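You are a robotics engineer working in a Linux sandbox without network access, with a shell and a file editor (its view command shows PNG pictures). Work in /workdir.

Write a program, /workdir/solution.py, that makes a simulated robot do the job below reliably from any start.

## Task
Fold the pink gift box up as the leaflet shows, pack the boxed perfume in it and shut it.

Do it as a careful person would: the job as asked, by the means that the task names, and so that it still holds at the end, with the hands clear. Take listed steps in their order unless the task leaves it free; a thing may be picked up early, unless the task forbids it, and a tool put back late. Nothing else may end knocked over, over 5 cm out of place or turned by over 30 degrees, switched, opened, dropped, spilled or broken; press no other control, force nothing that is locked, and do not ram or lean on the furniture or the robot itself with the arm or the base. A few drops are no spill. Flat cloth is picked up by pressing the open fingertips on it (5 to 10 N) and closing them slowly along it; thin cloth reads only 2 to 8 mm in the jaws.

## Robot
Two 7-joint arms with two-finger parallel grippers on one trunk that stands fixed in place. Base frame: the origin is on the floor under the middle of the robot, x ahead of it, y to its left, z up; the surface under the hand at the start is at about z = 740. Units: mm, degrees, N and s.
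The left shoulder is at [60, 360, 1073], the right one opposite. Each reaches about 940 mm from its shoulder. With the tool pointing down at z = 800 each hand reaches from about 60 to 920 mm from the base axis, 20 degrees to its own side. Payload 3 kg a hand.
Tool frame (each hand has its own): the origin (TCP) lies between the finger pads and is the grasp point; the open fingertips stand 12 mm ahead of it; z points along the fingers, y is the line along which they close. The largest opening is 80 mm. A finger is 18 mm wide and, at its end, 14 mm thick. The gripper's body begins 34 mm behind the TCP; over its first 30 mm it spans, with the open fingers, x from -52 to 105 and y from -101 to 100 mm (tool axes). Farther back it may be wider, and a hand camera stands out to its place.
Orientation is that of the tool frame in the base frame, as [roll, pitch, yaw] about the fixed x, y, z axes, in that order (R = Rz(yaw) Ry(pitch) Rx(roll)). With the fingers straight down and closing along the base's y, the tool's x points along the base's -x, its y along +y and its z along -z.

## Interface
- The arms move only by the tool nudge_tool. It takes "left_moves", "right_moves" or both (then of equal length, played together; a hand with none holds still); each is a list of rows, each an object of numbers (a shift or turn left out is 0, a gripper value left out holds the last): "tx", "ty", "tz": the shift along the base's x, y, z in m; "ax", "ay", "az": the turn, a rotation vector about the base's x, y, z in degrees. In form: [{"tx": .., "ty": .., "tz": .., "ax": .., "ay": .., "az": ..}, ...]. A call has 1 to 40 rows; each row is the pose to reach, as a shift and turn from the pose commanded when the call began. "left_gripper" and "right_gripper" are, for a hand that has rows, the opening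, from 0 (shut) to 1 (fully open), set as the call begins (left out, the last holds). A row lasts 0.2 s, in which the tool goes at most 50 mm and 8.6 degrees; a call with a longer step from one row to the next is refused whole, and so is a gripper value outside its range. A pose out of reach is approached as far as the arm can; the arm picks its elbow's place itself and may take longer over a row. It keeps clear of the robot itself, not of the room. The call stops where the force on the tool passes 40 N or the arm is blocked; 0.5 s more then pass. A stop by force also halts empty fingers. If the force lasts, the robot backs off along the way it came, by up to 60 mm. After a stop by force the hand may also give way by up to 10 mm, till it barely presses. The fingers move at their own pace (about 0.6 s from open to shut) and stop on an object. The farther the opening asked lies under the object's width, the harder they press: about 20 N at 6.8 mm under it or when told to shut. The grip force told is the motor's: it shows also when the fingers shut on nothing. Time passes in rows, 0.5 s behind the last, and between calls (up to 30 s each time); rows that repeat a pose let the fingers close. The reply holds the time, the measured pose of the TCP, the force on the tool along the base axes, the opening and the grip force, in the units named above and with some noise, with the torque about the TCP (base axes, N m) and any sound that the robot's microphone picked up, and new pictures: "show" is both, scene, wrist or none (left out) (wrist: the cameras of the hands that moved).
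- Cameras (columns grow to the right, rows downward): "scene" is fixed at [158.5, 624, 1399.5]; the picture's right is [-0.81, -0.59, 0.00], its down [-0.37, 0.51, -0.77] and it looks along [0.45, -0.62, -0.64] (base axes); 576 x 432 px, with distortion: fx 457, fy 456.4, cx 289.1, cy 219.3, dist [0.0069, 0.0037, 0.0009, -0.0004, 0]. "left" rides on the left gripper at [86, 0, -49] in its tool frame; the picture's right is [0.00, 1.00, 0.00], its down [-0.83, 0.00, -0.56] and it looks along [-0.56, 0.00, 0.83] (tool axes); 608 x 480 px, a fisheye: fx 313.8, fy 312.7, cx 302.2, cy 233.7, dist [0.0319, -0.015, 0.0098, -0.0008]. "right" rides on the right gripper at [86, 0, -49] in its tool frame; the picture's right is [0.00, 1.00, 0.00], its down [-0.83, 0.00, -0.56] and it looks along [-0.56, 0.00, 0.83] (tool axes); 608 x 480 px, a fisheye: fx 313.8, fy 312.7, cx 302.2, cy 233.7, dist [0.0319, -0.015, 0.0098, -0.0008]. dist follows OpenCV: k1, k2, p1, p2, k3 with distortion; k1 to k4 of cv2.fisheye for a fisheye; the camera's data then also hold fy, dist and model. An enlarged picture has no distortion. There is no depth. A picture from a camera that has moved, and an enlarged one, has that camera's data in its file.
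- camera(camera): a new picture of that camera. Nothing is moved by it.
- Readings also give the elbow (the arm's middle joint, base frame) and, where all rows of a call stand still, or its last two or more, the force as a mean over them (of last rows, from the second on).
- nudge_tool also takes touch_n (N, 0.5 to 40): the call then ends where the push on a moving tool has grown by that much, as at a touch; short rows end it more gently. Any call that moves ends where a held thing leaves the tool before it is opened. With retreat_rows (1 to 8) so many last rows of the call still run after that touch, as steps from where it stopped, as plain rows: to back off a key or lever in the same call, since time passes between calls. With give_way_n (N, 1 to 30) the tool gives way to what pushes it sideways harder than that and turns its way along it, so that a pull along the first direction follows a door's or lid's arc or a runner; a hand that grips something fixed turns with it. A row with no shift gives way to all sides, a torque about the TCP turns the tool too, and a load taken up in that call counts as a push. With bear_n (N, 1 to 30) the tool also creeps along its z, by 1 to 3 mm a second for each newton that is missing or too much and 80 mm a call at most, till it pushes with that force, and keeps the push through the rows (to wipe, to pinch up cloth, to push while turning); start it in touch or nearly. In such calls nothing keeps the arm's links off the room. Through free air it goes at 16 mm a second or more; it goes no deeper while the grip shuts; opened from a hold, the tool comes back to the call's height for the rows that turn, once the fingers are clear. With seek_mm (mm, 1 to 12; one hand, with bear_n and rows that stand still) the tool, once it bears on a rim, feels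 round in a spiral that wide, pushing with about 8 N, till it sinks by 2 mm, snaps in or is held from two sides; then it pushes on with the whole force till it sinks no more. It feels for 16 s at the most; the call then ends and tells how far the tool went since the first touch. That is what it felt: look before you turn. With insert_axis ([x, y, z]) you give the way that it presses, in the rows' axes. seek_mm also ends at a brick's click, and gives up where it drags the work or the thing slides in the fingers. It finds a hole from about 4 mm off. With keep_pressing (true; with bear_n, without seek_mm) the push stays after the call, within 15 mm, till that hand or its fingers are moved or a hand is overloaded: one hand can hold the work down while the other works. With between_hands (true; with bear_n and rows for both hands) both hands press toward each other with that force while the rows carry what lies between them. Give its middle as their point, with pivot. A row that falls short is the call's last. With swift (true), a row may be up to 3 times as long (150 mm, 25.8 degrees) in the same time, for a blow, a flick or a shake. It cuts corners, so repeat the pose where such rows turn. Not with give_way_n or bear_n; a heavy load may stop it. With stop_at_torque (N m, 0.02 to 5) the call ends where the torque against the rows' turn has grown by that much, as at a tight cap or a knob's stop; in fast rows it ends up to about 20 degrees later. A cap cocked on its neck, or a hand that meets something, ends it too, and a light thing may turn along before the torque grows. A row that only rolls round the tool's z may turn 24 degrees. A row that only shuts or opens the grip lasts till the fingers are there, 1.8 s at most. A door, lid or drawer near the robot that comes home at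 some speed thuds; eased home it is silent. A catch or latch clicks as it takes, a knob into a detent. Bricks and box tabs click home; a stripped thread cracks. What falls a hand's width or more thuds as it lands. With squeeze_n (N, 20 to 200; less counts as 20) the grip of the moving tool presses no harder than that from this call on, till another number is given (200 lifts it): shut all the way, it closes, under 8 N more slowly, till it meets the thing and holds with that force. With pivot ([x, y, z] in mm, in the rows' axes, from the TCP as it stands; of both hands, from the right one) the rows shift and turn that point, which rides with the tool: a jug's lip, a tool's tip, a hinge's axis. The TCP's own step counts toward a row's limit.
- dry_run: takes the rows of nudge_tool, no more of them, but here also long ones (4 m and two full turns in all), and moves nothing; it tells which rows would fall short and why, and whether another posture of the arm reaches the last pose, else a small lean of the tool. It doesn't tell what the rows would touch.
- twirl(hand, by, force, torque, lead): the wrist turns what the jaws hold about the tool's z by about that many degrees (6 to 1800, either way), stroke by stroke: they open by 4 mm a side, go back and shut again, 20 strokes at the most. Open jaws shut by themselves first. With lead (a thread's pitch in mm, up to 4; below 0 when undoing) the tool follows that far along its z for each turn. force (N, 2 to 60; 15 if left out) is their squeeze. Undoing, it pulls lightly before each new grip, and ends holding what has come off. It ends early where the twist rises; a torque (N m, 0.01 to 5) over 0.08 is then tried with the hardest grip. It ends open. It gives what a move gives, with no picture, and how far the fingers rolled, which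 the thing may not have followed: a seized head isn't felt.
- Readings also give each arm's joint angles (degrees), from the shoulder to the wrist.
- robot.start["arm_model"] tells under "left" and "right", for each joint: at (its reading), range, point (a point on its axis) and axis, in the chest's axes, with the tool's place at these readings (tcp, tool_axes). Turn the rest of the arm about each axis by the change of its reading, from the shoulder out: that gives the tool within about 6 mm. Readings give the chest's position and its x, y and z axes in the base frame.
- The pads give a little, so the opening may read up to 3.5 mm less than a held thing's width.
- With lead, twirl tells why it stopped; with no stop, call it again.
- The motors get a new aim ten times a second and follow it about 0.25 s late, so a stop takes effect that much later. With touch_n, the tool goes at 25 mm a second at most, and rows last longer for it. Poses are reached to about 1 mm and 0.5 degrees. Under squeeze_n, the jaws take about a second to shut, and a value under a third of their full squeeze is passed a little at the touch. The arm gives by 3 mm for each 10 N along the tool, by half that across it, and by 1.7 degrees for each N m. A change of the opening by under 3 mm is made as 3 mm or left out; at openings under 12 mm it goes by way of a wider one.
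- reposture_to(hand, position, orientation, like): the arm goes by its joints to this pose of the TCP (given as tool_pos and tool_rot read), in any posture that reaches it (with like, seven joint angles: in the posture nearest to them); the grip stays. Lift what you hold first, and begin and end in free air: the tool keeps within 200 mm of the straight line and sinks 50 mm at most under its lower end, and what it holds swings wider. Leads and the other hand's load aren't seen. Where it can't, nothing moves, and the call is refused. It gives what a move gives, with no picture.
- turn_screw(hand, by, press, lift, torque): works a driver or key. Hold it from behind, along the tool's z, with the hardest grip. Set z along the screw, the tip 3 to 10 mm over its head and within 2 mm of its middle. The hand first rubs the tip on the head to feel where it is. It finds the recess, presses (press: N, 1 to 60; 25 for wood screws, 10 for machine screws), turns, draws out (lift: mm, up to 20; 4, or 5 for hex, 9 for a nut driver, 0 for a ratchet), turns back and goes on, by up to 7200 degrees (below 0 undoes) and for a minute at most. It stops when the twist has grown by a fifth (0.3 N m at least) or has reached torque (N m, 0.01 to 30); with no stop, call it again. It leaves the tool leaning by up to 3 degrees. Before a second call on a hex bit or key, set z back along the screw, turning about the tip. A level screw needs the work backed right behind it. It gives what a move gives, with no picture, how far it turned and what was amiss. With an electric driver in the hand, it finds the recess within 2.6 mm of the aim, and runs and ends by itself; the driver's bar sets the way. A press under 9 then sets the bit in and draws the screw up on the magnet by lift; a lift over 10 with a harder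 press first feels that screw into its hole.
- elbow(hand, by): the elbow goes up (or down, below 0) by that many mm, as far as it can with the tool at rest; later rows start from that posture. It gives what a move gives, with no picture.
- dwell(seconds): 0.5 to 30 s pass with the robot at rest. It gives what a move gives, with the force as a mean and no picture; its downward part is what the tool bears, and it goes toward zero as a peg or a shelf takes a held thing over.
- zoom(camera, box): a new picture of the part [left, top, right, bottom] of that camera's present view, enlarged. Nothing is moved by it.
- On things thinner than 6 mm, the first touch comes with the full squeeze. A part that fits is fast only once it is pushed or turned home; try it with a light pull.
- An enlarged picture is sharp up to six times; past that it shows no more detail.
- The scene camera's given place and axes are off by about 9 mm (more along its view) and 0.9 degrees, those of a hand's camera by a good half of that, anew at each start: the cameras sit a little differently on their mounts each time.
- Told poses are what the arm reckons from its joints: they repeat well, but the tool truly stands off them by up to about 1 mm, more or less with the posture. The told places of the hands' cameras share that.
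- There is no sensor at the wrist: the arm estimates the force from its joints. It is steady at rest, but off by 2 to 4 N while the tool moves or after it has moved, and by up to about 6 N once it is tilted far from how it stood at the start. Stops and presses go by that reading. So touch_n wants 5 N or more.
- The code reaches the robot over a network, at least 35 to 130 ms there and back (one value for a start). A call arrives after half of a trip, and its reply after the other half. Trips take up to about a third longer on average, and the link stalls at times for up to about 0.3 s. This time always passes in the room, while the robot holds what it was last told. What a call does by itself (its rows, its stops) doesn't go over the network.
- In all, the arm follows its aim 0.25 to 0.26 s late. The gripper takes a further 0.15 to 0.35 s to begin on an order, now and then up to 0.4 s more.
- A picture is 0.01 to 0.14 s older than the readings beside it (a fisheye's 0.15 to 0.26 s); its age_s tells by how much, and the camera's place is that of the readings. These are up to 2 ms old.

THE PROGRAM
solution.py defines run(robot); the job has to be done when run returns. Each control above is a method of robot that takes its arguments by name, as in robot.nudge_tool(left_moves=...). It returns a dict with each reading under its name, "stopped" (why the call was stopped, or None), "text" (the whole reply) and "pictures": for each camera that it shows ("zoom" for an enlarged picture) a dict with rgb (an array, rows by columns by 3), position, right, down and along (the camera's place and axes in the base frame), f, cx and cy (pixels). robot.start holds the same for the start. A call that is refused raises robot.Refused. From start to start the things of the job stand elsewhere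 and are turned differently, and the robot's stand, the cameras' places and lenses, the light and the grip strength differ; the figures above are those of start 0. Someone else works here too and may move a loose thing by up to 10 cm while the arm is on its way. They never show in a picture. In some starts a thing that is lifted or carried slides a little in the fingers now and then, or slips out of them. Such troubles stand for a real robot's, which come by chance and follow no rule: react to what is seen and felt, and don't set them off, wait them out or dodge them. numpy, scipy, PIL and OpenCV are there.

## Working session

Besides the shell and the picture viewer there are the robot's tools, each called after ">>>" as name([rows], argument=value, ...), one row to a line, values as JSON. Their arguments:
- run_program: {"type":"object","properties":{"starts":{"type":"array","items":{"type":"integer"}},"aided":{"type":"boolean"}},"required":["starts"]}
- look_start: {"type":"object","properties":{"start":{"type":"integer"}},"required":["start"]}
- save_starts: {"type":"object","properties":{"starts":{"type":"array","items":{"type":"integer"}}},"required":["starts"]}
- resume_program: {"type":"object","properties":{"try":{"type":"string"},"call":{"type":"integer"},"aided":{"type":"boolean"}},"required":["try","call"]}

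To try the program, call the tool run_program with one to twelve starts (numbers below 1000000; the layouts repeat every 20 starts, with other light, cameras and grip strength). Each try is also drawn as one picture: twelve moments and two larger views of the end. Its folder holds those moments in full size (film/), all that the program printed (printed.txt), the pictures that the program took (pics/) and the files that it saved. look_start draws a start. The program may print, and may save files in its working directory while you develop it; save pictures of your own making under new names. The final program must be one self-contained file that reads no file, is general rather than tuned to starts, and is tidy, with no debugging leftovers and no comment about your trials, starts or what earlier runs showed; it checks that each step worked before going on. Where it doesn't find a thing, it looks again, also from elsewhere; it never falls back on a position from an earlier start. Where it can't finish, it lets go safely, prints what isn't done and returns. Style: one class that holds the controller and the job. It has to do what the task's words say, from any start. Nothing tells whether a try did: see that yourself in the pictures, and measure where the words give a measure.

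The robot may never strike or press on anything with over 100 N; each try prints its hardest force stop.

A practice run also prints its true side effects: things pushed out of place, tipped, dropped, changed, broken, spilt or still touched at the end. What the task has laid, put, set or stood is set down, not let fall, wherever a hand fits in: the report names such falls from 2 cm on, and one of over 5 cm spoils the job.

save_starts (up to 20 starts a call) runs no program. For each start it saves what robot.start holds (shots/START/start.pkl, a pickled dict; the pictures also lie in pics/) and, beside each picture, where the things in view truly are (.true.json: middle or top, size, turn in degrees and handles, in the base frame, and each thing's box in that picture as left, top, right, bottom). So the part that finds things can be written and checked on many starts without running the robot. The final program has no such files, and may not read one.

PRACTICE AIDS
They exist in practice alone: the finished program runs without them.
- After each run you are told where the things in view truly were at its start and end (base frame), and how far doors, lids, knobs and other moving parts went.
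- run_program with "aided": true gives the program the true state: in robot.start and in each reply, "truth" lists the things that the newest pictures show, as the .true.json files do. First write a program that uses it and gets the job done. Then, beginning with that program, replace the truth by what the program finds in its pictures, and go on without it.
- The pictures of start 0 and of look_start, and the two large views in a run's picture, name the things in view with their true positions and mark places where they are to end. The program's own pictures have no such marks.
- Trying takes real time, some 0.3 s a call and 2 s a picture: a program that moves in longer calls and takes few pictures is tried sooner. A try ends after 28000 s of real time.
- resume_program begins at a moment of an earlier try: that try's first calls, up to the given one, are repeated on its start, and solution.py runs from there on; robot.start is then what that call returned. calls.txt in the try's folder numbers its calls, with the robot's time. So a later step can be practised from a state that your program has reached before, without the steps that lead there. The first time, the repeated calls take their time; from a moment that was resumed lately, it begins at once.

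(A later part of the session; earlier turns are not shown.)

>>> run_program(starts=[26,30,31,34,38,39,44,32], aided=true)

```text
start 26: the program ran to its end; ended at 681 s after 380 calls; force stops 1, the hardest at 40 N; side effects: none; picture: runs/045_start26/film.png
truly, at the start (base frame, mm): pink gift box middle [367.0, 229.0, 741.0], turned -74.0 degrees; boxed perfume middle [421.0, -158.0, 756.0], turned -41.0 degrees; pink gift box inside top [371.0, 230.0, 743.0], turned -74.0 degrees; pink gift box left back ear middle [416.0, 356.0, 741.0], turned to 0.0 degrees (shut 90.0, open 0.0); pink gift box left inner wall middle [318.0, 403.0, 741.0], turned to 0.0 degrees (shut 90.0, open 0.0); pink gift box left wall top middle [326.0, 373.0, 741.0], turned to 0.0 degrees (shut 90.0, open 0.0); pink gift box left outer wall middle [335.0, 342.0, 741.0], turned to -0.0 degrees (shut 90.0, open 0.0); pink gift box left lid wing middle [499.0, 368.0, 741.0], turned to 0.0 degrees (shut 90.0, open 0.0); pink gift box left front ear middle [259.0, 311.0, 741.0], turned to -0.0 degrees (shut 90.0, open 0.0); pink gift box back wall middle [447.0, 252.0, 741.0], turned to -0.0 degrees (shut 90.0, open 0.0); pink gift box lid middle [526.0, 274.0, 741.0], turned to -0.0 degrees (shut 90.0, open 0.0); pink gift box front wall middle [288.0, 206.0, 741.0], turned to 0.0 degrees (shut 90.0, open 0.0); pink gift box right inner wall middle [417.0, 54.0, 741.0], turned to 0.0 degrees (shut 90.0, open 0.0); pink gift box tuck flap middle [600.0, 295.0, 741.0], turned to -0.0 degrees (shut 90.0, open 0.0); pink gift box right wall top middle [409.0, 85.0, 741.0], turned to 0.0 degrees (shut 90.0, open 0.0); pink gift box right outer wall middle [400.0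, 116.0, 741.0], turned to -0.0 degrees (shut 90.0, open 0.0)
truly, at the end (base frame, mm): pink gift box right wall top middle [442.0, 1.0, 800.0], turned to 87.5 degrees (shut 90.0, open 0.0); pink gift box left wall top middle [450.0, 171.0, 799.0], turned to 94.3 degrees (shut 90.0, open 0.0); pink gift box right outer wall middle [442.0, -3.0, 771.0], turned to 89.5 degrees (shut 90.0, open 0.0); pink gift box right lid wing middle [443.0, 10.0, 776.0], turned to 92.7 degrees (shut 90.0, open 0.0); pink gift box right inner wall middle [442.0, 5.0, 771.0], turned to 91.8 degrees (shut 90.0, open 0.0); pink gift box left outer wall middle [451.0, 174.0, 771.0], turned to 89.5 degrees (shut 90.0, open 0.0); pink gift box left lid wing middle [451.0, 163.0, 776.0], turned to 88.9 degrees (shut 90.0, open 0.0); pink gift box left inner wall middle [450.0, 167.0, 771.0], turned to 85.0 degrees (shut 90.0, open 0.0); pink gift box lid middle [447.0, 86.0, 797.0], turned to 91.5 degrees (shut 90.0, open 0.0); pink gift box front wall middle [392.0, 89.0, 770.0], turned to 89.4 degrees (shut 90.0, open 0.0); pink gift box back wall middle [500.0, 83.0, 771.0], turned to 91.0 degrees (shut 90.0, open 0.0); gift box leaflet middle [781.0, 205.0, 873.0], turned -93.0 degrees
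truly, parts that move: pink gift box left back ear turns from 90 (shut) to 0 (open) degrees: 0 at the start, -18.1 to 141.6 on the way, 89.5 at the end; pink gift box left inner wall turns from 90 (shut) to 0 (open) degrees: 0 at the start, 0 to 108.3 on the way, 85 at the end; pink gift box left wall top turns from 90 (shut) to 0 (open) degrees: 0 at the start, -0.2 to 99.3 on the way, 94.3 at the end; pink gift box left outer wall turns from 90 (shut) to 0 (open) degrees: -0 at the start, -0 to 90.4 on the way, 89.5 at the end; pink gift box left lid wing turns from 90 (shut) to 0 (open) degrees: 0 at the start, -0.5 to 166.7 on the way, 88.9 at the end; pink gift box left front ear turns from 90 (shut) to 0 (open) degrees: -0 at the start, -14.1 to 147.2 on the way, 89.5 at the end; pink gift box back wall turns from 90 (shut) to 0 (open) degrees: -0 at the start, -0.6 to 144.4 on the way, 91 at the end; pink gift box lid turns from 90 (shut) to 0 (open) degrees: -0 at the start, -92.7 to 91.5 on the way, 91.5 at the end
The perfume is packed and the box is shut.

start 30: the program ran to its end; ended at 680 s after 384 calls; force stops 1, the hardest at 40 N; side effects: none; picture: runs/045_start30/film.png
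truly, at the start (base frame, mm): pink gift box middle [517.0, 152.0, 741.0], turned -44.0 degrees; boxed perfume middle [482.0, -271.0, 756.0], turned -145.0 degrees; pink gift box inside top [519.0, 155.0, 743.0], turned -44.0 degrees; pink gift box lid middle [630.0, 271.0, 741.0], turned to -0.0 degrees (shut 90.0, open 0.0); pink gift box tuck flap middle [683.0, 327.0, 741.0], turned to -0.0 degrees (shut 90.0, open 0.0); pink gift box back wall middle [574.0, 212.0, 741.0], turned to -0.0 degrees (shut 90.0, open 0.0); pink gift box left lid wing middle [559.0, 339.0, 741.0], turned to 0.0 degrees (shut 90.0, open 0.0); pink gift box right lid wing middle [702.0, 204.0, 741.0], turned to 0.0 degrees (shut 90.0, open 0.0); pink gift box left back ear middle [494.0, 286.0, 741.0], turned to 0.0 degrees (shut 90.0, open 0.0); pink gift box right back ear middle [652.0, 136.0, 741.0], turned to 0.0 degrees (shut 90.0, open 0.0); pink gift box left outer wall middle [432.0, 233.0, 741.0], turned to -0.0 degrees (shut 90.0, open 0.0); pink gift box right outer wall middle [602.0, 71.0, 741.0], turned to -0.0 degrees (shut 90.0, open 0.0); pink gift box left wall top middle [408.0, 255.0, 741.0], turned to 0.0 degrees (shut 90.0, open 0.0); pink gift box right wall top middle [625.0, 48.0, 741.0], turned to 0.0 degrees (shut 90.0, open 0.0); gift box leaflet middle [898.0, 160.0, 873.0], turned -94.0 degrees; pink gift box left inner wall middle [385.0, 277.0, 741.0], turned to 0.0 degrees (shut 90.0, open 0.0)
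truly, at the end (base frame, mm): pink gift box middle [493.0, 69.0, 741.0], turned -89.0 degrees; pink gift box right wall top middle [494.0, -17.0, 800.0], turned to 87.5 degrees (shut 90.0, open 0.0); pink gift box left wall top middle [491.0, 154.0, 799.0], turned to 93.4 degrees (shut 90.0, open 0.0); pink gift box right outer wall middle [494.0, -20.0, 771.0], turned to 89.5 degrees (shut 90.0, open 0.0); pink gift box right lid wing middle [494.0, -8.0, 776.0], turned to 91.8 degrees (shut 90.0, open 0.0); pink gift box right inner wall middle [494.0, -13.0, 771.0], turned to 91.7 degrees (shut 90.0, open 0.0); pink gift box left outer wall middle [491.0, 157.0, 771.0], turned to 89.5 degrees (shut 90.0, open 0.0); pink gift box left inner wall middle [491.0, 150.0, 771.0], turned to 85.8 degrees (shut 90.0, open 0.0); pink gift box left lid wing middle [492.0, 144.0, 776.0], turned to 94.4 degrees (shut 90.0, open 0.0); pink gift box lid middle [493.0, 69.0, 797.0], turned to 91.5 degrees (shut 90.0, open 0.0); pink gift box front wall middle [438.0, 68.0, 770.0], turned to 89.3 degrees (shut 90.0, open 0.0); pink gift box tuck flap middle [441.0, 68.0, 769.0], turned to 88.1 degrees (shut 90.0, open 0.0); pink gift box back wall middle [546.0, 69.0, 771.0], turned to 91.0 degrees (shut 90.0, open 0.0); gift box leaflet middle [898.0, 160.0, 873.0], turned -94.0 degrees
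truly, parts that move: pink gift box lid turns from 90 (shut) to 0 (open) degrees: -0 at the start, -92.6 to 91.5 on the way, 91.5 at the end; pink gift box tuck flap turns from 90 (shut) to 0 (open) degrees: -0 at the start, -5.5 to 126.7 on the way, 88.1 at the end; pink gift box back wall turns from 90 (shut) to 0 (open) degrees: -0 at the start, -0.6 to 144.8 on the way, 91 at the end; pink gift box left lid wing turns from 90 (shut) to 0 (open) degrees: 0 at the start, 0 to 166.4 on the way, 94.4 at the end; pink gift box right lid wing turns from 90 (shut) to 0 (open) degrees: 0 at the start, -0.3 to 160.4 on the way, 91.8 at the end; pink gift box left back ear turns from 90 (shut) to 0 (open) degrees: 0 at the start, -19.2 to 141.4 on the way, 89.5 at the end; pink gift box right back ear turns from 90 (shut) to 0 (open) degrees: 0 at the start, -19.2 to 140.6 on the way, 89.5 at the end; pink gift box left outer wall turns from 90 (shut) to 0 (open) degrees: -0 at the start, -0.1 to 90.4 on the way, 89.5 at the end
FAILED pack_perfume 0 call 326
Broken off: stopped in row 10 (right hand): the force on the tool changed by as much as was asked; the commanded pose now lies on the row's line, as far along as the tool got
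FAILED pack_perfume 1 call 344
The perfume is packed and the box is shut.

start 31: the program ran to its end; ended at 616 s after 354 calls; force stops 0; side effects: none; picture: runs/045_start31/film.png
truly, at the start (base frame, mm): pink gift box middle [493.0, 186.0, 741.0], turned -82.0 degrees; boxed perfume middle [564.0, -163.0, 756.0], turned -72.0 degrees; pink gift box inside top [497.0, 187.0, 743.0], turned -82.0 degrees; pink gift box left outer wall middle [478.0, 303.0, 741.0], turned to -0.0 degrees (shut 90.0, open 0.0); pink gift box left wall top middle [473.0, 335.0, 741.0], turned to 0.0 degrees (shut 90.0, open 0.0); pink gift box left front ear middle [398.0, 283.0, 741.0], turned to -0.0 degrees (shut 90.0, open 0.0); pink gift box left inner wall middle [469.0, 366.0, 741.0], turned to 0.0 degrees (shut 90.0, open 0.0); pink gift box left back ear middle [560.0, 305.0, 741.0], turned to 0.0 degrees (shut 90.0, open 0.0); pink gift box front wall middle [411.0, 175.0, 741.0], turned to 0.0 degrees (shut 90.0, open 0.0); pink gift box back wall middle [576.0, 197.0, 741.0], turned to -0.0 degrees (shut 90.0, open 0.0); pink gift box left lid wing middle [644.0, 305.0, 741.0], turned to 0.0 degrees (shut 90.0, open 0.0); pink gift box lid middle [656.0, 208.0, 741.0], turned to -0.0 degrees (shut 90.0, open 0.0); pink gift box right front ear middle [427.0, 68.0, 741.0], turned to -0.0 degrees (shut 90.0, open 0.0); pink gift box right inner wall middle [517.0, 6.0, 741.0], turned to 0.0 degrees (shut 90.0, open 0.0); pink gift box right outer wall middle [509.0, 70.0, 741.0], turned to -0.0 degrees (shut 90.0, open 0.0); pink gift box right back ear middle [588.0, 89.0, 741.0], turned to 0.0 degrees (shut 90.0, open 0.0)
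truly, at the end (base frame, mm): pink gift box right wall top middle [505.0, -29.0, 800.0], turned to 87.8 degrees (shut 90.0, open 0.0); pink gift box left wall top middle [512.0, 142.0, 800.0], turned to 88.5 degrees (shut 90.0, open 0.0); pink gift box right outer wall middle [505.0, -32.0, 771.0], turned to 89.5 degrees (shut 90.0, open 0.0); pink gift box right lid wing middle [506.0, -19.0, 776.0], turned to 95.2 degrees (shut 90.0, open 0.0); pink gift box right inner wall middle [505.0, -25.0, 771.0], turned to 91.5 degrees (shut 90.0, open 0.0); pink gift box left outer wall middle [512.0, 145.0, 771.0], turned to 89.5 degrees (shut 90.0, open 0.0); pink gift box left inner wall middle [511.0, 138.0, 771.0], turned to 90.8 degrees (shut 90.0, open 0.0); pink gift box left lid wing middle [512.0, 131.0, 776.0], turned to 95.5 degrees (shut 90.0, open 0.0); pink gift box lid middle [509.0, 57.0, 797.0], turned to 91.5 degrees (shut 90.0, open 0.0); pink gift box front wall middle [454.0, 59.0, 770.0], turned to 89.4 degrees (shut 90.0, open 0.0); pink gift box tuck flap middle [457.0, 59.0, 769.0], turned to 88.1 degrees (shut 90.0, open 0.0); pink gift box back wall middle [562.0, 54.0, 771.0], turned to 91.0 degrees (shut 90.0, open 0.0); gift box leaflet middle [895.0, 285.0, 873.0], turned -76.0 degrees
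truly, parts that move: pink gift box left outer wall turns from 90 (shut) to 0 (open) degrees: -0 at the start, -0.3 to 90.4 on the way, 89.5 at the end; pink gift box left wall top turns from 90 (shut) to 0 (open) degrees: 0 at the start, -0.2 to 98.8 on the way, 88.5 at the end; pink gift box left front ear turns from 90 (shut) to 0 (open) degrees: -0 at the start, -18.4 to 146.8 on the way, 89.5 at the end; pink gift box left inner wall turns from 90 (shut) to 0 (open) degrees: 0 at the start, 0 to 108.4 on the way, 90.8 at the end; pink gift box left back ear turns from 90 (shut) to 0 (open) degrees: 0 at the start, -19.7 to 144.5 on the way, 89.5 at the end; pink gift box front wall turns from 90 (shut) to 0 (open) degrees: 0 at the start, 0 to 144.8 on the way, 89.4 at the end; pink gift box back wall turns from 90 (shut) to 0 (open) degrees: -0 at the start, -0.5 to 145.1 on the way, 91 at the end; pink gift box left lid wing turns from 90 (shut) to 0 (open) degrees: 0 at the start, -0.1 to 164.1 on the way, 95.5 at the end
The perfume is packed and the box is shut.

start 34: the program ran to its end; ended at 656 s after 376 calls; force stops 1, the hardest at 40 N; side effects: none; picture: runs/045_start34/film.png
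truly, at the start (base frame, mm): pink gift box middle [426.0, 91.0, 741.0], turned -113.0 degrees; boxed perfume middle [439.0, -244.0, 756.0], turned -170.0 degrees; pink gift box inside top [430.0, 89.0, 743.0], turned -113.0 degrees; pink gift box left wall top middle [484.0, 229.0, 741.0], turned to 0.0 degrees (shut 90.0, open 0.0); pink gift box left outer wall middle [472.0, 199.0, 741.0], turned to -0.0 degrees (shut 90.0, open 0.0); pink gift box left inner wall middle [497.0, 258.0, 741.0], turned to 0.0 degrees (shut 90.0, open 0.0); pink gift box left front ear middle [393.0, 223.0, 741.0], turned to -0.0 degrees (shut 90.0, open 0.0); pink gift box right lid wing middle [540.0, -64.0, 741.0], turned to 0.0 degrees (shut 90.0, open 0.0); pink gift box left back ear middle [543.0, 159.0, 741.0], turned to 0.0 degrees (shut 90.0, open 0.0); pink gift box front wall middle [350.0, 123.0, 741.0], turned to 0.0 degrees (shut 90.0, open 0.0); pink gift box right back ear middle [459.0, -41.0, 741.0], turned to 0.0 degrees (shut 90.0, open 0.0); pink gift box tuck flap middle [649.0, -3.0, 741.0], turned to -0.0 degrees (shut 90.0, open 0.0); pink gift box back wall middle [503.0, 58.0, 741.0], turned to -0.0 degrees (shut 90.0, open 0.0); pink gift box lid middle [577.0, 27.0, 741.0], turned to -0.0 degrees (shut 90.0, open 0.0); pink gift box left lid wing middle [616.0, 117.0, 741.0], turned to 0.0 degrees (shut 90.0, open 0.0); pink gift box right inner wall middle [355.0, -76.0, 741.0], turned to 0.0 degrees (shut 90.0, open 0.0)
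truly, at the end (base frame, mm): pink gift box right wall top middle [498.0, -15.0, 800.0], turned to 88.2 degrees (shut 90.0, open 0.0); pink gift box left wall top middle [506.0, 155.0, 800.0], turned to 89.7 degrees (shut 90.0, open 0.0); pink gift box right outer wall middle [498.0, -19.0, 771.0], turned to 89.5 degrees (shut 90.0, open 0.0); pink gift box right lid wing middle [499.0, -5.0, 776.0], turned to 94.8 degrees (shut 90.0, open 0.0); pink gift box right inner wall middle [498.0, -11.0, 771.0], turned to 91.1 degrees (shut 90.0, open 0.0); pink gift box left outer wall middle [506.0, 158.0, 771.0], turned to 89.5 degrees (shut 90.0, open 0.0); pink gift box left inner wall middle [506.0, 151.0, 771.0], turned to 89.6 degrees (shut 90.0, open 0.0); pink gift box left lid wing middle [506.0, 146.0, 776.0], turned to 91.8 degrees (shut 90.0, open 0.0); pink gift box lid middle [502.0, 70.0, 797.0], turned to 91.5 degrees (shut 90.0, open 0.0); pink gift box front wall middle [447.0, 72.0, 770.0], turned to 89.4 degrees (shut 90.0, open 0.0); pink gift box back wall middle [555.0, 67.0, 771.0], turned to 91.0 degrees (shut 90.0, open 0.0); gift box leaflet middle [875.0, 177.0, 873.0], turned -109.0 degrees
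truly, parts that move: pink gift box left wall top turns from 90 (shut) to 0 (open) degrees: 0 at the start, -0.2 to 99 on the way, 89.7 at the end; pink gift box left outer wall turns from 90 (shut) to 0 (open) degrees: -0 at the start, -0 to 90.4 on the way, 89.5 at the end; pink gift box left inner wall turns from 90 (shut) to 0 (open) degrees: 0 at the start, 0 to 100 on the way, 89.6 at the end; pink gift box left front ear turns from 90 (shut) to 0 (open) degrees: -0 at the start, -18.6 to 146.6 on the way, 89.5 at the end; pink gift box right lid wing turns from 90 (shut) to 0 (open) degrees: 0 at the start, -0.2 to 162.6 on the way, 94.8 at the end; pink gift box left back ear turns from 90 (shut) to 0 (open) degrees: 0 at the start, -17.3 to 143.3 on the way, 89.5 at the end; pink gift box front wall turns from 90 (shut) to 0 (open) degrees: 0 at the start, 0 to 144.9 on the way, 89.4 at the end; pink gift box right back ear turns from 90 (shut) to 0 (open) degrees: 0 at the start, -17.3 to 143.6 on the way, 89.5 at the end
Broken off: stopped in row 9 (left hand): the force on the tool passed its limit at 40 N (the readings are from after the stop); the commanded pose is now the measured one
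FAILED bring_to_work_place 0 call 78
The perfume is packed and the box is shut.

start 38: the program ran to its end; ended at 673 s after 391 calls; force stops 2, the hardest at 40 N; side effects: none; picture: runs/045_start38/film.png
truly, at the start (base frame, mm): pink gift box middle [428.0, 193.0, 741.0], turned -122.0 degrees; boxed perfume middle [497.0, -143.0, 756.0], turned 41.0 degrees; pink gift box inside top [431.0, 191.0, 743.0], turned -122.0 degrees; pink gift box left front ear middle [415.0, 328.0, 741.0], turned to -0.0 degrees (shut 90.0, open 0.0); pink gift box left inner wall middle [523.0, 348.0, 741.0], turned to 0.0 degrees (shut 90.0, open 0.0); pink gift box left wall top middle [506.0, 321.0, 741.0], turned to 0.0 degrees (shut 90.0, open 0.0); pink gift box left outer wall middle [489.0, 293.0, 741.0], turned to -0.0 degrees (shut 90.0, open 0.0); pink gift box front wall middle [357.0, 236.0, 741.0], turned to 0.0 degrees (shut 90.0, open 0.0); pink gift box left back ear middle [554.0, 243.0, 741.0], turned to 0.0 degrees (shut 90.0, open 0.0); pink gift box right lid wing middle [517.0, 23.0, 741.0], turned to 0.0 degrees (shut 90.0, open 0.0); pink gift box back wall middle [498.0, 149.0, 741.0], turned to -0.0 degrees (shut 90.0, open 0.0); pink gift box right back ear middle [440.0, 58.0, 741.0], turned to 0.0 degrees (shut 90.0, open 0.0); pink gift box left lid wing middle [620.0, 190.0, 741.0], turned to 0.0 degrees (shut 90.0, open 0.0); pink gift box tuck flap middle [634.0, 66.0, 741.0], turned to -0.0 degrees (shut 90.0, open 0.0); pink gift box lid middle [568.0, 107.0, 741.0], turned to -0.0 degrees (shut 90.0, open 0.0); pink gift box right front ear middle [301.0, 143.0, 741.0], turned to -0.0 degrees (shut 90.0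, open 0.0)
truly, at the end (base frame, mm): pink gift box right wall top middle [503.0, -17.0, 800.0], turned to 87.5 degrees (shut 90.0, open 0.0); pink gift box left wall top middle [505.0, 154.0, 800.0], turned to 89.7 degrees (shut 90.0, open 0.0); pink gift box right outer wall middle [503.0, -20.0, 771.0], turned to 89.5 degrees (shut 90.0, open 0.0); pink gift box right lid wing middle [504.0, -7.0, 776.0], turned to 93.2 degrees (shut 90.0, open 0.0); pink gift box right inner wall middle [503.0, -13.0, 771.0], turned to 91.8 degrees (shut 90.0, open 0.0); pink gift box left outer wall middle [505.0, 157.0, 771.0], turned to 89.5 degrees (shut 90.0, open 0.0); pink gift box left inner wall middle [505.0, 150.0, 771.0], turned to 89.5 degrees (shut 90.0, open 0.0); pink gift box lid middle [504.0, 69.0, 797.0], turned to 91.5 degrees (shut 90.0, open 0.0); pink gift box front wall middle [450.0, 69.0, 770.0], turned to 89.3 degrees (shut 90.0, open 0.0); pink gift box tuck flap middle [453.0, 69.0, 769.0], turned to 88.1 degrees (shut 90.0, open 0.0); pink gift box back wall middle [557.0, 68.0, 771.0], turned to 91.0 degrees (shut 90.0, open 0.0); gift box leaflet middle [844.0, 184.0, 873.0], turned -88.0 degrees; blue lead middle [660.0, -468.0, 742.0]
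truly, parts that move: pink gift box left front ear turns from 90 (shut) to 0 (open) degrees: -0 at the start, -17.6 to 146.4 on the way, 89.5 at the end; pink gift box left inner wall turns from 90 (shut) to 0 (open) degrees: 0 at the start, 0 to 99.8 on the way, 89.5 at the end; pink gift box left wall top turns from 90 (shut) to 0 (open) degrees: 0 at the start, -0.2 to 98.9 on the way, 89.7 at the end; pink gift box left outer wall turns from 90 (shut) to 0 (open) degrees: -0 at the start, -0 to 90.4 on the way, 89.5 at the end; pink gift box front wall turns from 90 (shut) to 0 (open) degrees: 0 at the start, 0 to 144.4 on the way, 89.3 at the end; pink gift box left back ear turns from 90 (shut) to 0 (open) degrees: 0 at the start, -18.3 to 141.5 on the way, 89.5 at the end; pink gift box right lid wing turns from 90 (shut) to 0 (open) degrees: 0 at the start, -0.1 to 162.1 on the way, 93.2 at the end; pink gift box back wall turns from 90 (shut) to 0 (open) degrees: -0 at the start, -0.4 to 144.5 on the way, 91 at the end
Broken off: stopped in row 9 (left hand): the force on the tool passed its limit at 40 N (the readings are from after the stop); the commanded pose is now the measured one
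FAILED bring_to_work_place 0 call 92
The perfume is packed and the box is shut.

start 39: the program ran to its end; ended at 650 s after 374 calls; force stops 1, the hardest at 40 N; side effects: none; picture: runs/045_start39/film.png
truly, at the start (base frame, mm): pink gift box middle [394.0, 106.0, 741.0], turned -118.0 degrees; boxed perfume middle [406.0, -233.0, 756.0], turned 38.0 degrees; pink gift box inside top [398.0, 104.0, 743.0], turned -118.0 degrees; pink gift box left outer wall middle [450.0, 210.0, 741.0], turned to -0.0 degrees (shut 90.0, open 0.0); pink gift box left back ear middle [517.0, 163.0, 741.0], turned to 0.0 degrees (shut 90.0, open 0.0); pink gift box left wall top middle [465.0, 238.0, 741.0], turned to 0.0 degrees (shut 90.0, open 0.0); pink gift box left inner wall middle [480.0, 266.0, 741.0], turned to 0.0 degrees (shut 90.0, open 0.0); pink gift box left front ear middle [373.0, 240.0, 741.0], turned to -0.0 degrees (shut 90.0, open 0.0); pink gift box left lid wing middle [586.0, 115.0, 741.0], turned to 0.0 degrees (shut 90.0, open 0.0); pink gift box back wall middle [468.0, 67.0, 741.0], turned to -0.0 degrees (shut 90.0, open 0.0); pink gift box right lid wing middle [493.0, -58.0, 741.0], turned to 0.0 degrees (shut 90.0, open 0.0); pink gift box front wall middle [321.0, 145.0, 741.0], turned to 0.0 degrees (shut 90.0, open 0.0); pink gift box lid middle [539.0, 29.0, 741.0], turned to -0.0 degrees (shut 90.0, open 0.0); pink gift box tuck flap middle [608.0, -8.0, 741.0], turned to -0.0 degrees (shut 90.0, open 0.0); pink gift box right back ear middle [415.0, -28.0, 741.0], turned to 0.0 degrees (shut 90.0, open 0.0); pink gift box right outer wall middle [339.0, 3.0, 741.0], turned to -0.0 degrees (shut 90.0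, open 0.0)
truly, at the end (base frame, mm): pink gift box right wall top middle [460.0, -17.0, 800.0], turned to 87.4 degrees (shut 90.0, open 0.0); pink gift box left wall top middle [460.0, 153.0, 800.0], turned to 89.3 degrees (shut 90.0, open 0.0); pink gift box right outer wall middle [460.0, -20.0, 771.0], turned to 89.5 degrees (shut 90.0, open 0.0); pink gift box right lid wing middle [461.0, -7.0, 776.0], turned to 93.9 degrees (shut 90.0, open 0.0); pink gift box right inner wall middle [460.0, -13.0, 771.0], turned to 91.9 degrees (shut 90.0, open 0.0); pink gift box left outer wall middle [460.0, 157.0, 771.0], turned to 89.5 degrees (shut 90.0, open 0.0); pink gift box left inner wall middle [460.0, 150.0, 771.0], turned to 90.0 degrees (shut 90.0, open 0.0); pink gift box lid middle [461.0, 68.0, 797.0], turned to 91.5 degrees (shut 90.0, open 0.0); pink gift box front wall middle [406.0, 68.0, 770.0], turned to 89.4 degrees (shut 90.0, open 0.0); pink gift box tuck flap middle [409.0, 68.0, 769.0], turned to 88.0 degrees (shut 90.0, open 0.0); pink gift box back wall middle [514.0, 68.0, 771.0], turned to 91.0 degrees (shut 90.0, open 0.0); gift box leaflet middle [806.0, 84.0, 873.0], turned -102.0 degrees
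truly, parts that move: pink gift box left outer wall turns from 90 (shut) to 0 (open) degrees: -0 at the start, -0 to 90.4 on the way, 89.5 at the end; pink gift box left back ear turns from 90 (shut) to 0 (open) degrees: 0 at the start, -19.6 to 143.5 on the way, 89.5 at the end; pink gift box left wall top turns from 90 (shut) to 0 (open) degrees: 0 at the start, -0.2 to 98.6 on the way, 89.3 at the end; pink gift box left inner wall turns from 90 (shut) to 0 (open) degrees: 0 at the start, 0 to 108.2 on the way, 90 at the end; pink gift box left front ear turns from 90 (shut) to 0 (open) degrees: -0 at the start, -18.6 to 147.4 on the way, 89.5 at the end; pink gift box left lid wing turns from 90 (shut) to 0 (open) degrees: 0 at the start, -0.1 to 165.9 on the way, 94.4 at the end; pink gift box back wall turns from 90 (shut) to 0 (open) degrees: -0 at the start, -0.6 to 145 on the way, 91 at the end; pink gift box right lid wing turns from 90 (shut) to 0 (open) degrees: 0 at the start, -0.2 to 163.5 on the way, 93.9 at the end
The perfume is packed and the box is shut.

start 44: the program ran to its end; ended at 660 s after 371 calls; force stops 0; side effects: none; picture: runs/045_start44/film.png
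truly, at the start (base frame, mm): pink gift box middle [485.0, 164.0, 741.0], turned -67.0 degrees; boxed perfume middle [530.0, -226.0, 756.0], turned -30.0 degrees; pink gift box inside top [488.0, 165.0, 743.0], turned -67.0 degrees; pink gift box left back ear middle [517.0, 296.0, 741.0], turned to 0.0 degrees (shut 90.0, open 0.0); pink gift box left wall top middle [426.0, 302.0, 741.0], turned to 0.0 degrees (shut 90.0, open 0.0); pink gift box left outer wall middle [438.0, 272.0, 741.0], turned to -0.0 degrees (shut 90.0, open 0.0); pink gift box left inner wall middle [413.0, 331.0, 741.0], turned to 0.0 degrees (shut 90.0, open 0.0); pink gift box left lid wing middle [598.0, 319.0, 741.0], turned to 0.0 degrees (shut 90.0, open 0.0); pink gift box back wall middle [561.0, 197.0, 741.0], turned to -0.0 degrees (shut 90.0, open 0.0); pink gift box lid middle [636.0, 229.0, 741.0], turned to -0.0 degrees (shut 90.0, open 0.0); pink gift box left front ear middle [367.0, 231.0, 741.0], turned to -0.0 degrees (shut 90.0, open 0.0); pink gift box right inner wall middle [556.0, -3.0, 741.0], turned to 0.0 degrees (shut 90.0, open 0.0); pink gift box right wall top middle [544.0, 26.0, 741.0], turned to 0.0 degrees (shut 90.0, open 0.0); pink gift box tuck flap middle [707.0, 259.0, 741.0], turned to -0.0 degrees (shut 90.0, open 0.0); pink gift box front wall middle [409.0, 131.0, 741.0], turned to 0.0 degrees (shut 90.0, open 0.0); pink gift box right outer wall middle [531.0, 56.0, 741.0], turned to -0.0 degrees (shut 90.0, open 0.0)
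truly, at the end (base frame, mm): pink gift box right wall top middle [499.0, -27.0, 800.0], turned to 87.2 degrees (shut 90.0, open 0.0); pink gift box left wall top middle [504.0, 143.0, 799.0], turned to 94.7 degrees (shut 90.0, open 0.0); pink gift box right outer wall middle [499.0, -31.0, 771.0], turned to 89.5 degrees (shut 90.0, open 0.0); pink gift box right lid wing middle [501.0, -19.0, 776.0], turned to 90.7 degrees (shut 90.0, open 0.0); pink gift box right inner wall middle [500.0, -24.0, 771.0], turned to 92.1 degrees (shut 90.0, open 0.0); pink gift box left outer wall middle [504.0, 146.0, 771.0], turned to 89.6 degrees (shut 90.0, open 0.0); pink gift box left inner wall middle [504.0, 139.0, 770.0], turned to 84.5 degrees (shut 90.0, open 0.0); pink gift box left lid wing middle [505.0, 133.0, 776.0], turned to 94.3 degrees (shut 90.0, open 0.0); pink gift box lid middle [502.0, 58.0, 797.0], turned to 91.5 degrees (shut 90.0, open 0.0); pink gift box front wall middle [448.0, 59.0, 770.0], turned to 89.4 degrees (shut 90.0, open 0.0); pink gift box back wall middle [555.0, 56.0, 771.0], turned to 91.0 degrees (shut 90.0, open 0.0); gift box leaflet middle [913.0, 177.0, 873.0], turned -87.0 degrees
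truly, parts that move: pink gift box left back ear turns from 90 (shut) to 0 (open) degrees: 0 at the start, -21.6 to 142.3 on the way, 89.5 at the end; pink gift box left wall top turns from 90 (shut) to 0 (open) degrees: 0 at the start, -0.2 to 99.2 on the way, 94.7 at the end; pink gift box left outer wall turns from 90 (shut) to 0 (open) degrees: -0 at the start, -0 to 90.4 on the way, 89.6 at the end; pink gift box left inner wall turns from 90 (shut) to 0 (open) degrees: 0 at the start, 0 to 106.1 on the way, 84.5 at the end; pink gift box left lid wing turns from 90 (shut) to 0 (open) degrees: 0 at the start, -0.1 to 167.1 on the way, 94.3 at the end; pink gift box back wall turns from 90 (shut) to 0 (open) degrees: -0 at the start, -0.5 to 145.8 on the way, 91 at the end; pink gift box lid turns from 90 (shut) to 0 (open) degrees: -0 at the start, -92.7 to 91.5 on the way, 91.5 at the end; pink gift box left front ear turns from 90 (shut) to 0 (open) degrees: -0 at the start, -15.7 to 147.3 on the way, 89.5 at the end
FAILED lift_walls 0 call 57
The perfume is packed and the box is shut.

start 32: the program ran to its end; ended at 657 s after 378 calls; force stops 0; side effects: none; picture: runs/045_start32/film.png
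truly, at the start (base frame, mm): pink gift box middle [472.0, 172.0, 741.0], turned -41.0 degrees; boxed perfume middle [552.0, -180.0, 756.0], turned 123.0 degrees; pink gift box inside top [474.0, 175.0, 743.0], turned -41.0 degrees; pink gift box back wall middle [526.0, 235.0, 741.0], turned to -0.0 degrees (shut 90.0, open 0.0); pink gift box lid middle [579.0, 296.0, 741.0], turned to -0.0 degrees (shut 90.0, open 0.0); pink gift box left back ear middle [443.0, 305.0, 741.0], turned to 0.0 degrees (shut 90.0, open 0.0); pink gift box left lid wing middle [505.0, 361.0, 741.0], turned to 0.0 degrees (shut 90.0, open 0.0); pink gift box left outer wall middle [383.0, 249.0, 741.0], turned to -0.0 degrees (shut 90.0, open 0.0); pink gift box tuck flap middle [630.0, 355.0, 741.0], turned to -0.0 degrees (shut 90.0, open 0.0); pink gift box right lid wing middle [654.0, 233.0, 741.0], turned to 0.0 degrees (shut 90.0, open 0.0); pink gift box right back ear middle [607.0, 163.0, 741.0], turned to 0.0 degrees (shut 90.0, open 0.0); pink gift box left wall top middle [358.0, 270.0, 741.0], turned to 0.0 degrees (shut 90.0, open 0.0); pink gift box right inner wall middle [609.0, 53.0, 741.0], turned to 0.0 degrees (shut 90.0, open 0.0); pink gift box left inner wall middle [334.0, 290.0, 741.0], turned to 0.0 degrees (shut 90.0, open 0.0); pink gift box right outer wall middle [561.0, 95.0, 741.0], turned to -0.0 degrees (shut 90.0, open 0.0); pink gift box front wall middle [418.0, 109.0, 741.0], turned to 0.0 degrees (shut 90.0, open 0.0)
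truly, at the end (base frame, mm): pink gift box right wall top middle [499.0, -9.0, 800.0], turned to 88.3 degrees (shut 90.0, open 0.0); pink gift box left wall top middle [499.0, 161.0, 799.0], turned to 94.4 degrees (shut 90.0, open 0.0); pink gift box right outer wall middle [499.0, -12.0, 771.0], turned to 89.5 degrees (shut 90.0, open 0.0); pink gift box right lid wing middle [500.0, 0.0, 776.0], turned to 91.6 degrees (shut 90.0, open 0.0); pink gift box right inner wall middle [499.0, -5.0, 771.0], turned to 91.0 degrees (shut 90.0, open 0.0); pink gift box left outer wall middle [499.0, 165.0, 771.0], turned to 89.5 degrees (shut 90.0, open 0.0); pink gift box left inner wall middle [499.0, 158.0, 770.0], turned to 84.8 degrees (shut 90.0, open 0.0); pink gift box left lid wing middle [500.0, 151.0, 776.0], turned to 95.3 degrees (shut 90.0, open 0.0); pink gift box lid middle [500.0, 76.0, 797.0], turned to 91.5 degrees (shut 90.0, open 0.0); pink gift box front wall middle [445.0, 76.0, 770.0], turned to 89.4 degrees (shut 90.0, open 0.0); pink gift box tuck flap middle [448.0, 76.0, 769.0], turned to 88.1 degrees (shut 90.0, open 0.0); pink gift box back wall middle [552.0, 76.0, 771.0], turned to 91.0 degrees (shut 90.0, open 0.0); gift box leaflet middle [863.0, 155.0, 873.0], turned -102.0 degrees
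truly, parts that move: pink gift box back wall turns from 90 (shut) to 0 (open) degrees: -0 at the start, -0.7 to 144.4 on the way, 91 at the end; pink gift box lid turns from 90 (shut) to 0 (open) degrees: -0 at the start, -91.8 to 91.5 on the way, 91.5 at the end; pink gift box left back ear turns from 90 (shut) to 0 (open) degrees: 0 at the start, -18 to 143.3 on the way, 89.5 at the end; pink gift box left lid wing turns from 90 (shut) to 0 (open) degrees: 0 at the start, -0.4 to 163.8 on the way, 95.3 at the end; pink gift box left outer wall turns from 90 (shut) to 0 (open) degrees: -0 at the start, -0.1 to 90.5 on the way, 89.5 at the end; pink gift box tuck flap turns from 90 (shut) to 0 (open) degrees: -0 at the start, -6.6 to 126.2 on the way, 88.1 at the end; pink gift box right lid wing turns from 90 (shut) to 0 (open) degrees: 0 at the start, -0.2 to 157.4 on the way, 91.6 at the end; pink gift box right back ear turns from 90 (shut) to 0 (open) degrees: 0 at the start, -18 to 143.5 on the way, 89.5 at the end
The perfume is packed and the box is shut.
```

```bash
cd /workdir && ls && wc -l src/*.py && cat mk.sh && ls runs | tail -20
```

```text
exp
mk.sh
old
p.sh
pics
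runs
shots
sim
solution.py
src
start0
tools
view
  121 src/a_head.py
  650 src/b_job.py
  152 src/c_move.py
  101 src/d_see.py
   94 src/dbg.py
  231 src/e_fit.py
   14 src/mock.py
   15 src/x1.py
    3 src/z_tail.py
 1381 total
#!/bin/bash
# ./mk.sh            -> final;   ./mk.sh dbg.py [more] -> development build
cd /workdir/src; if [ $# = 0 ]; then cat a_head.py b_job.py c_move.py d_see.py e_fit.py z_tail.py; else cat a_head.py b_job.py c_move.py d_see.py e_fit.py "$@"; fi > /workdir/solution.py
043_start15
043_start16
043_start17
043_start5
043_start6
043_start7
044_start20
044_start22
044_start23
044_start26
044_start28
044_start30
045_start26
045_start30
045_start31
045_start32
045_start34
045_start38
045_start39
045_start44
```

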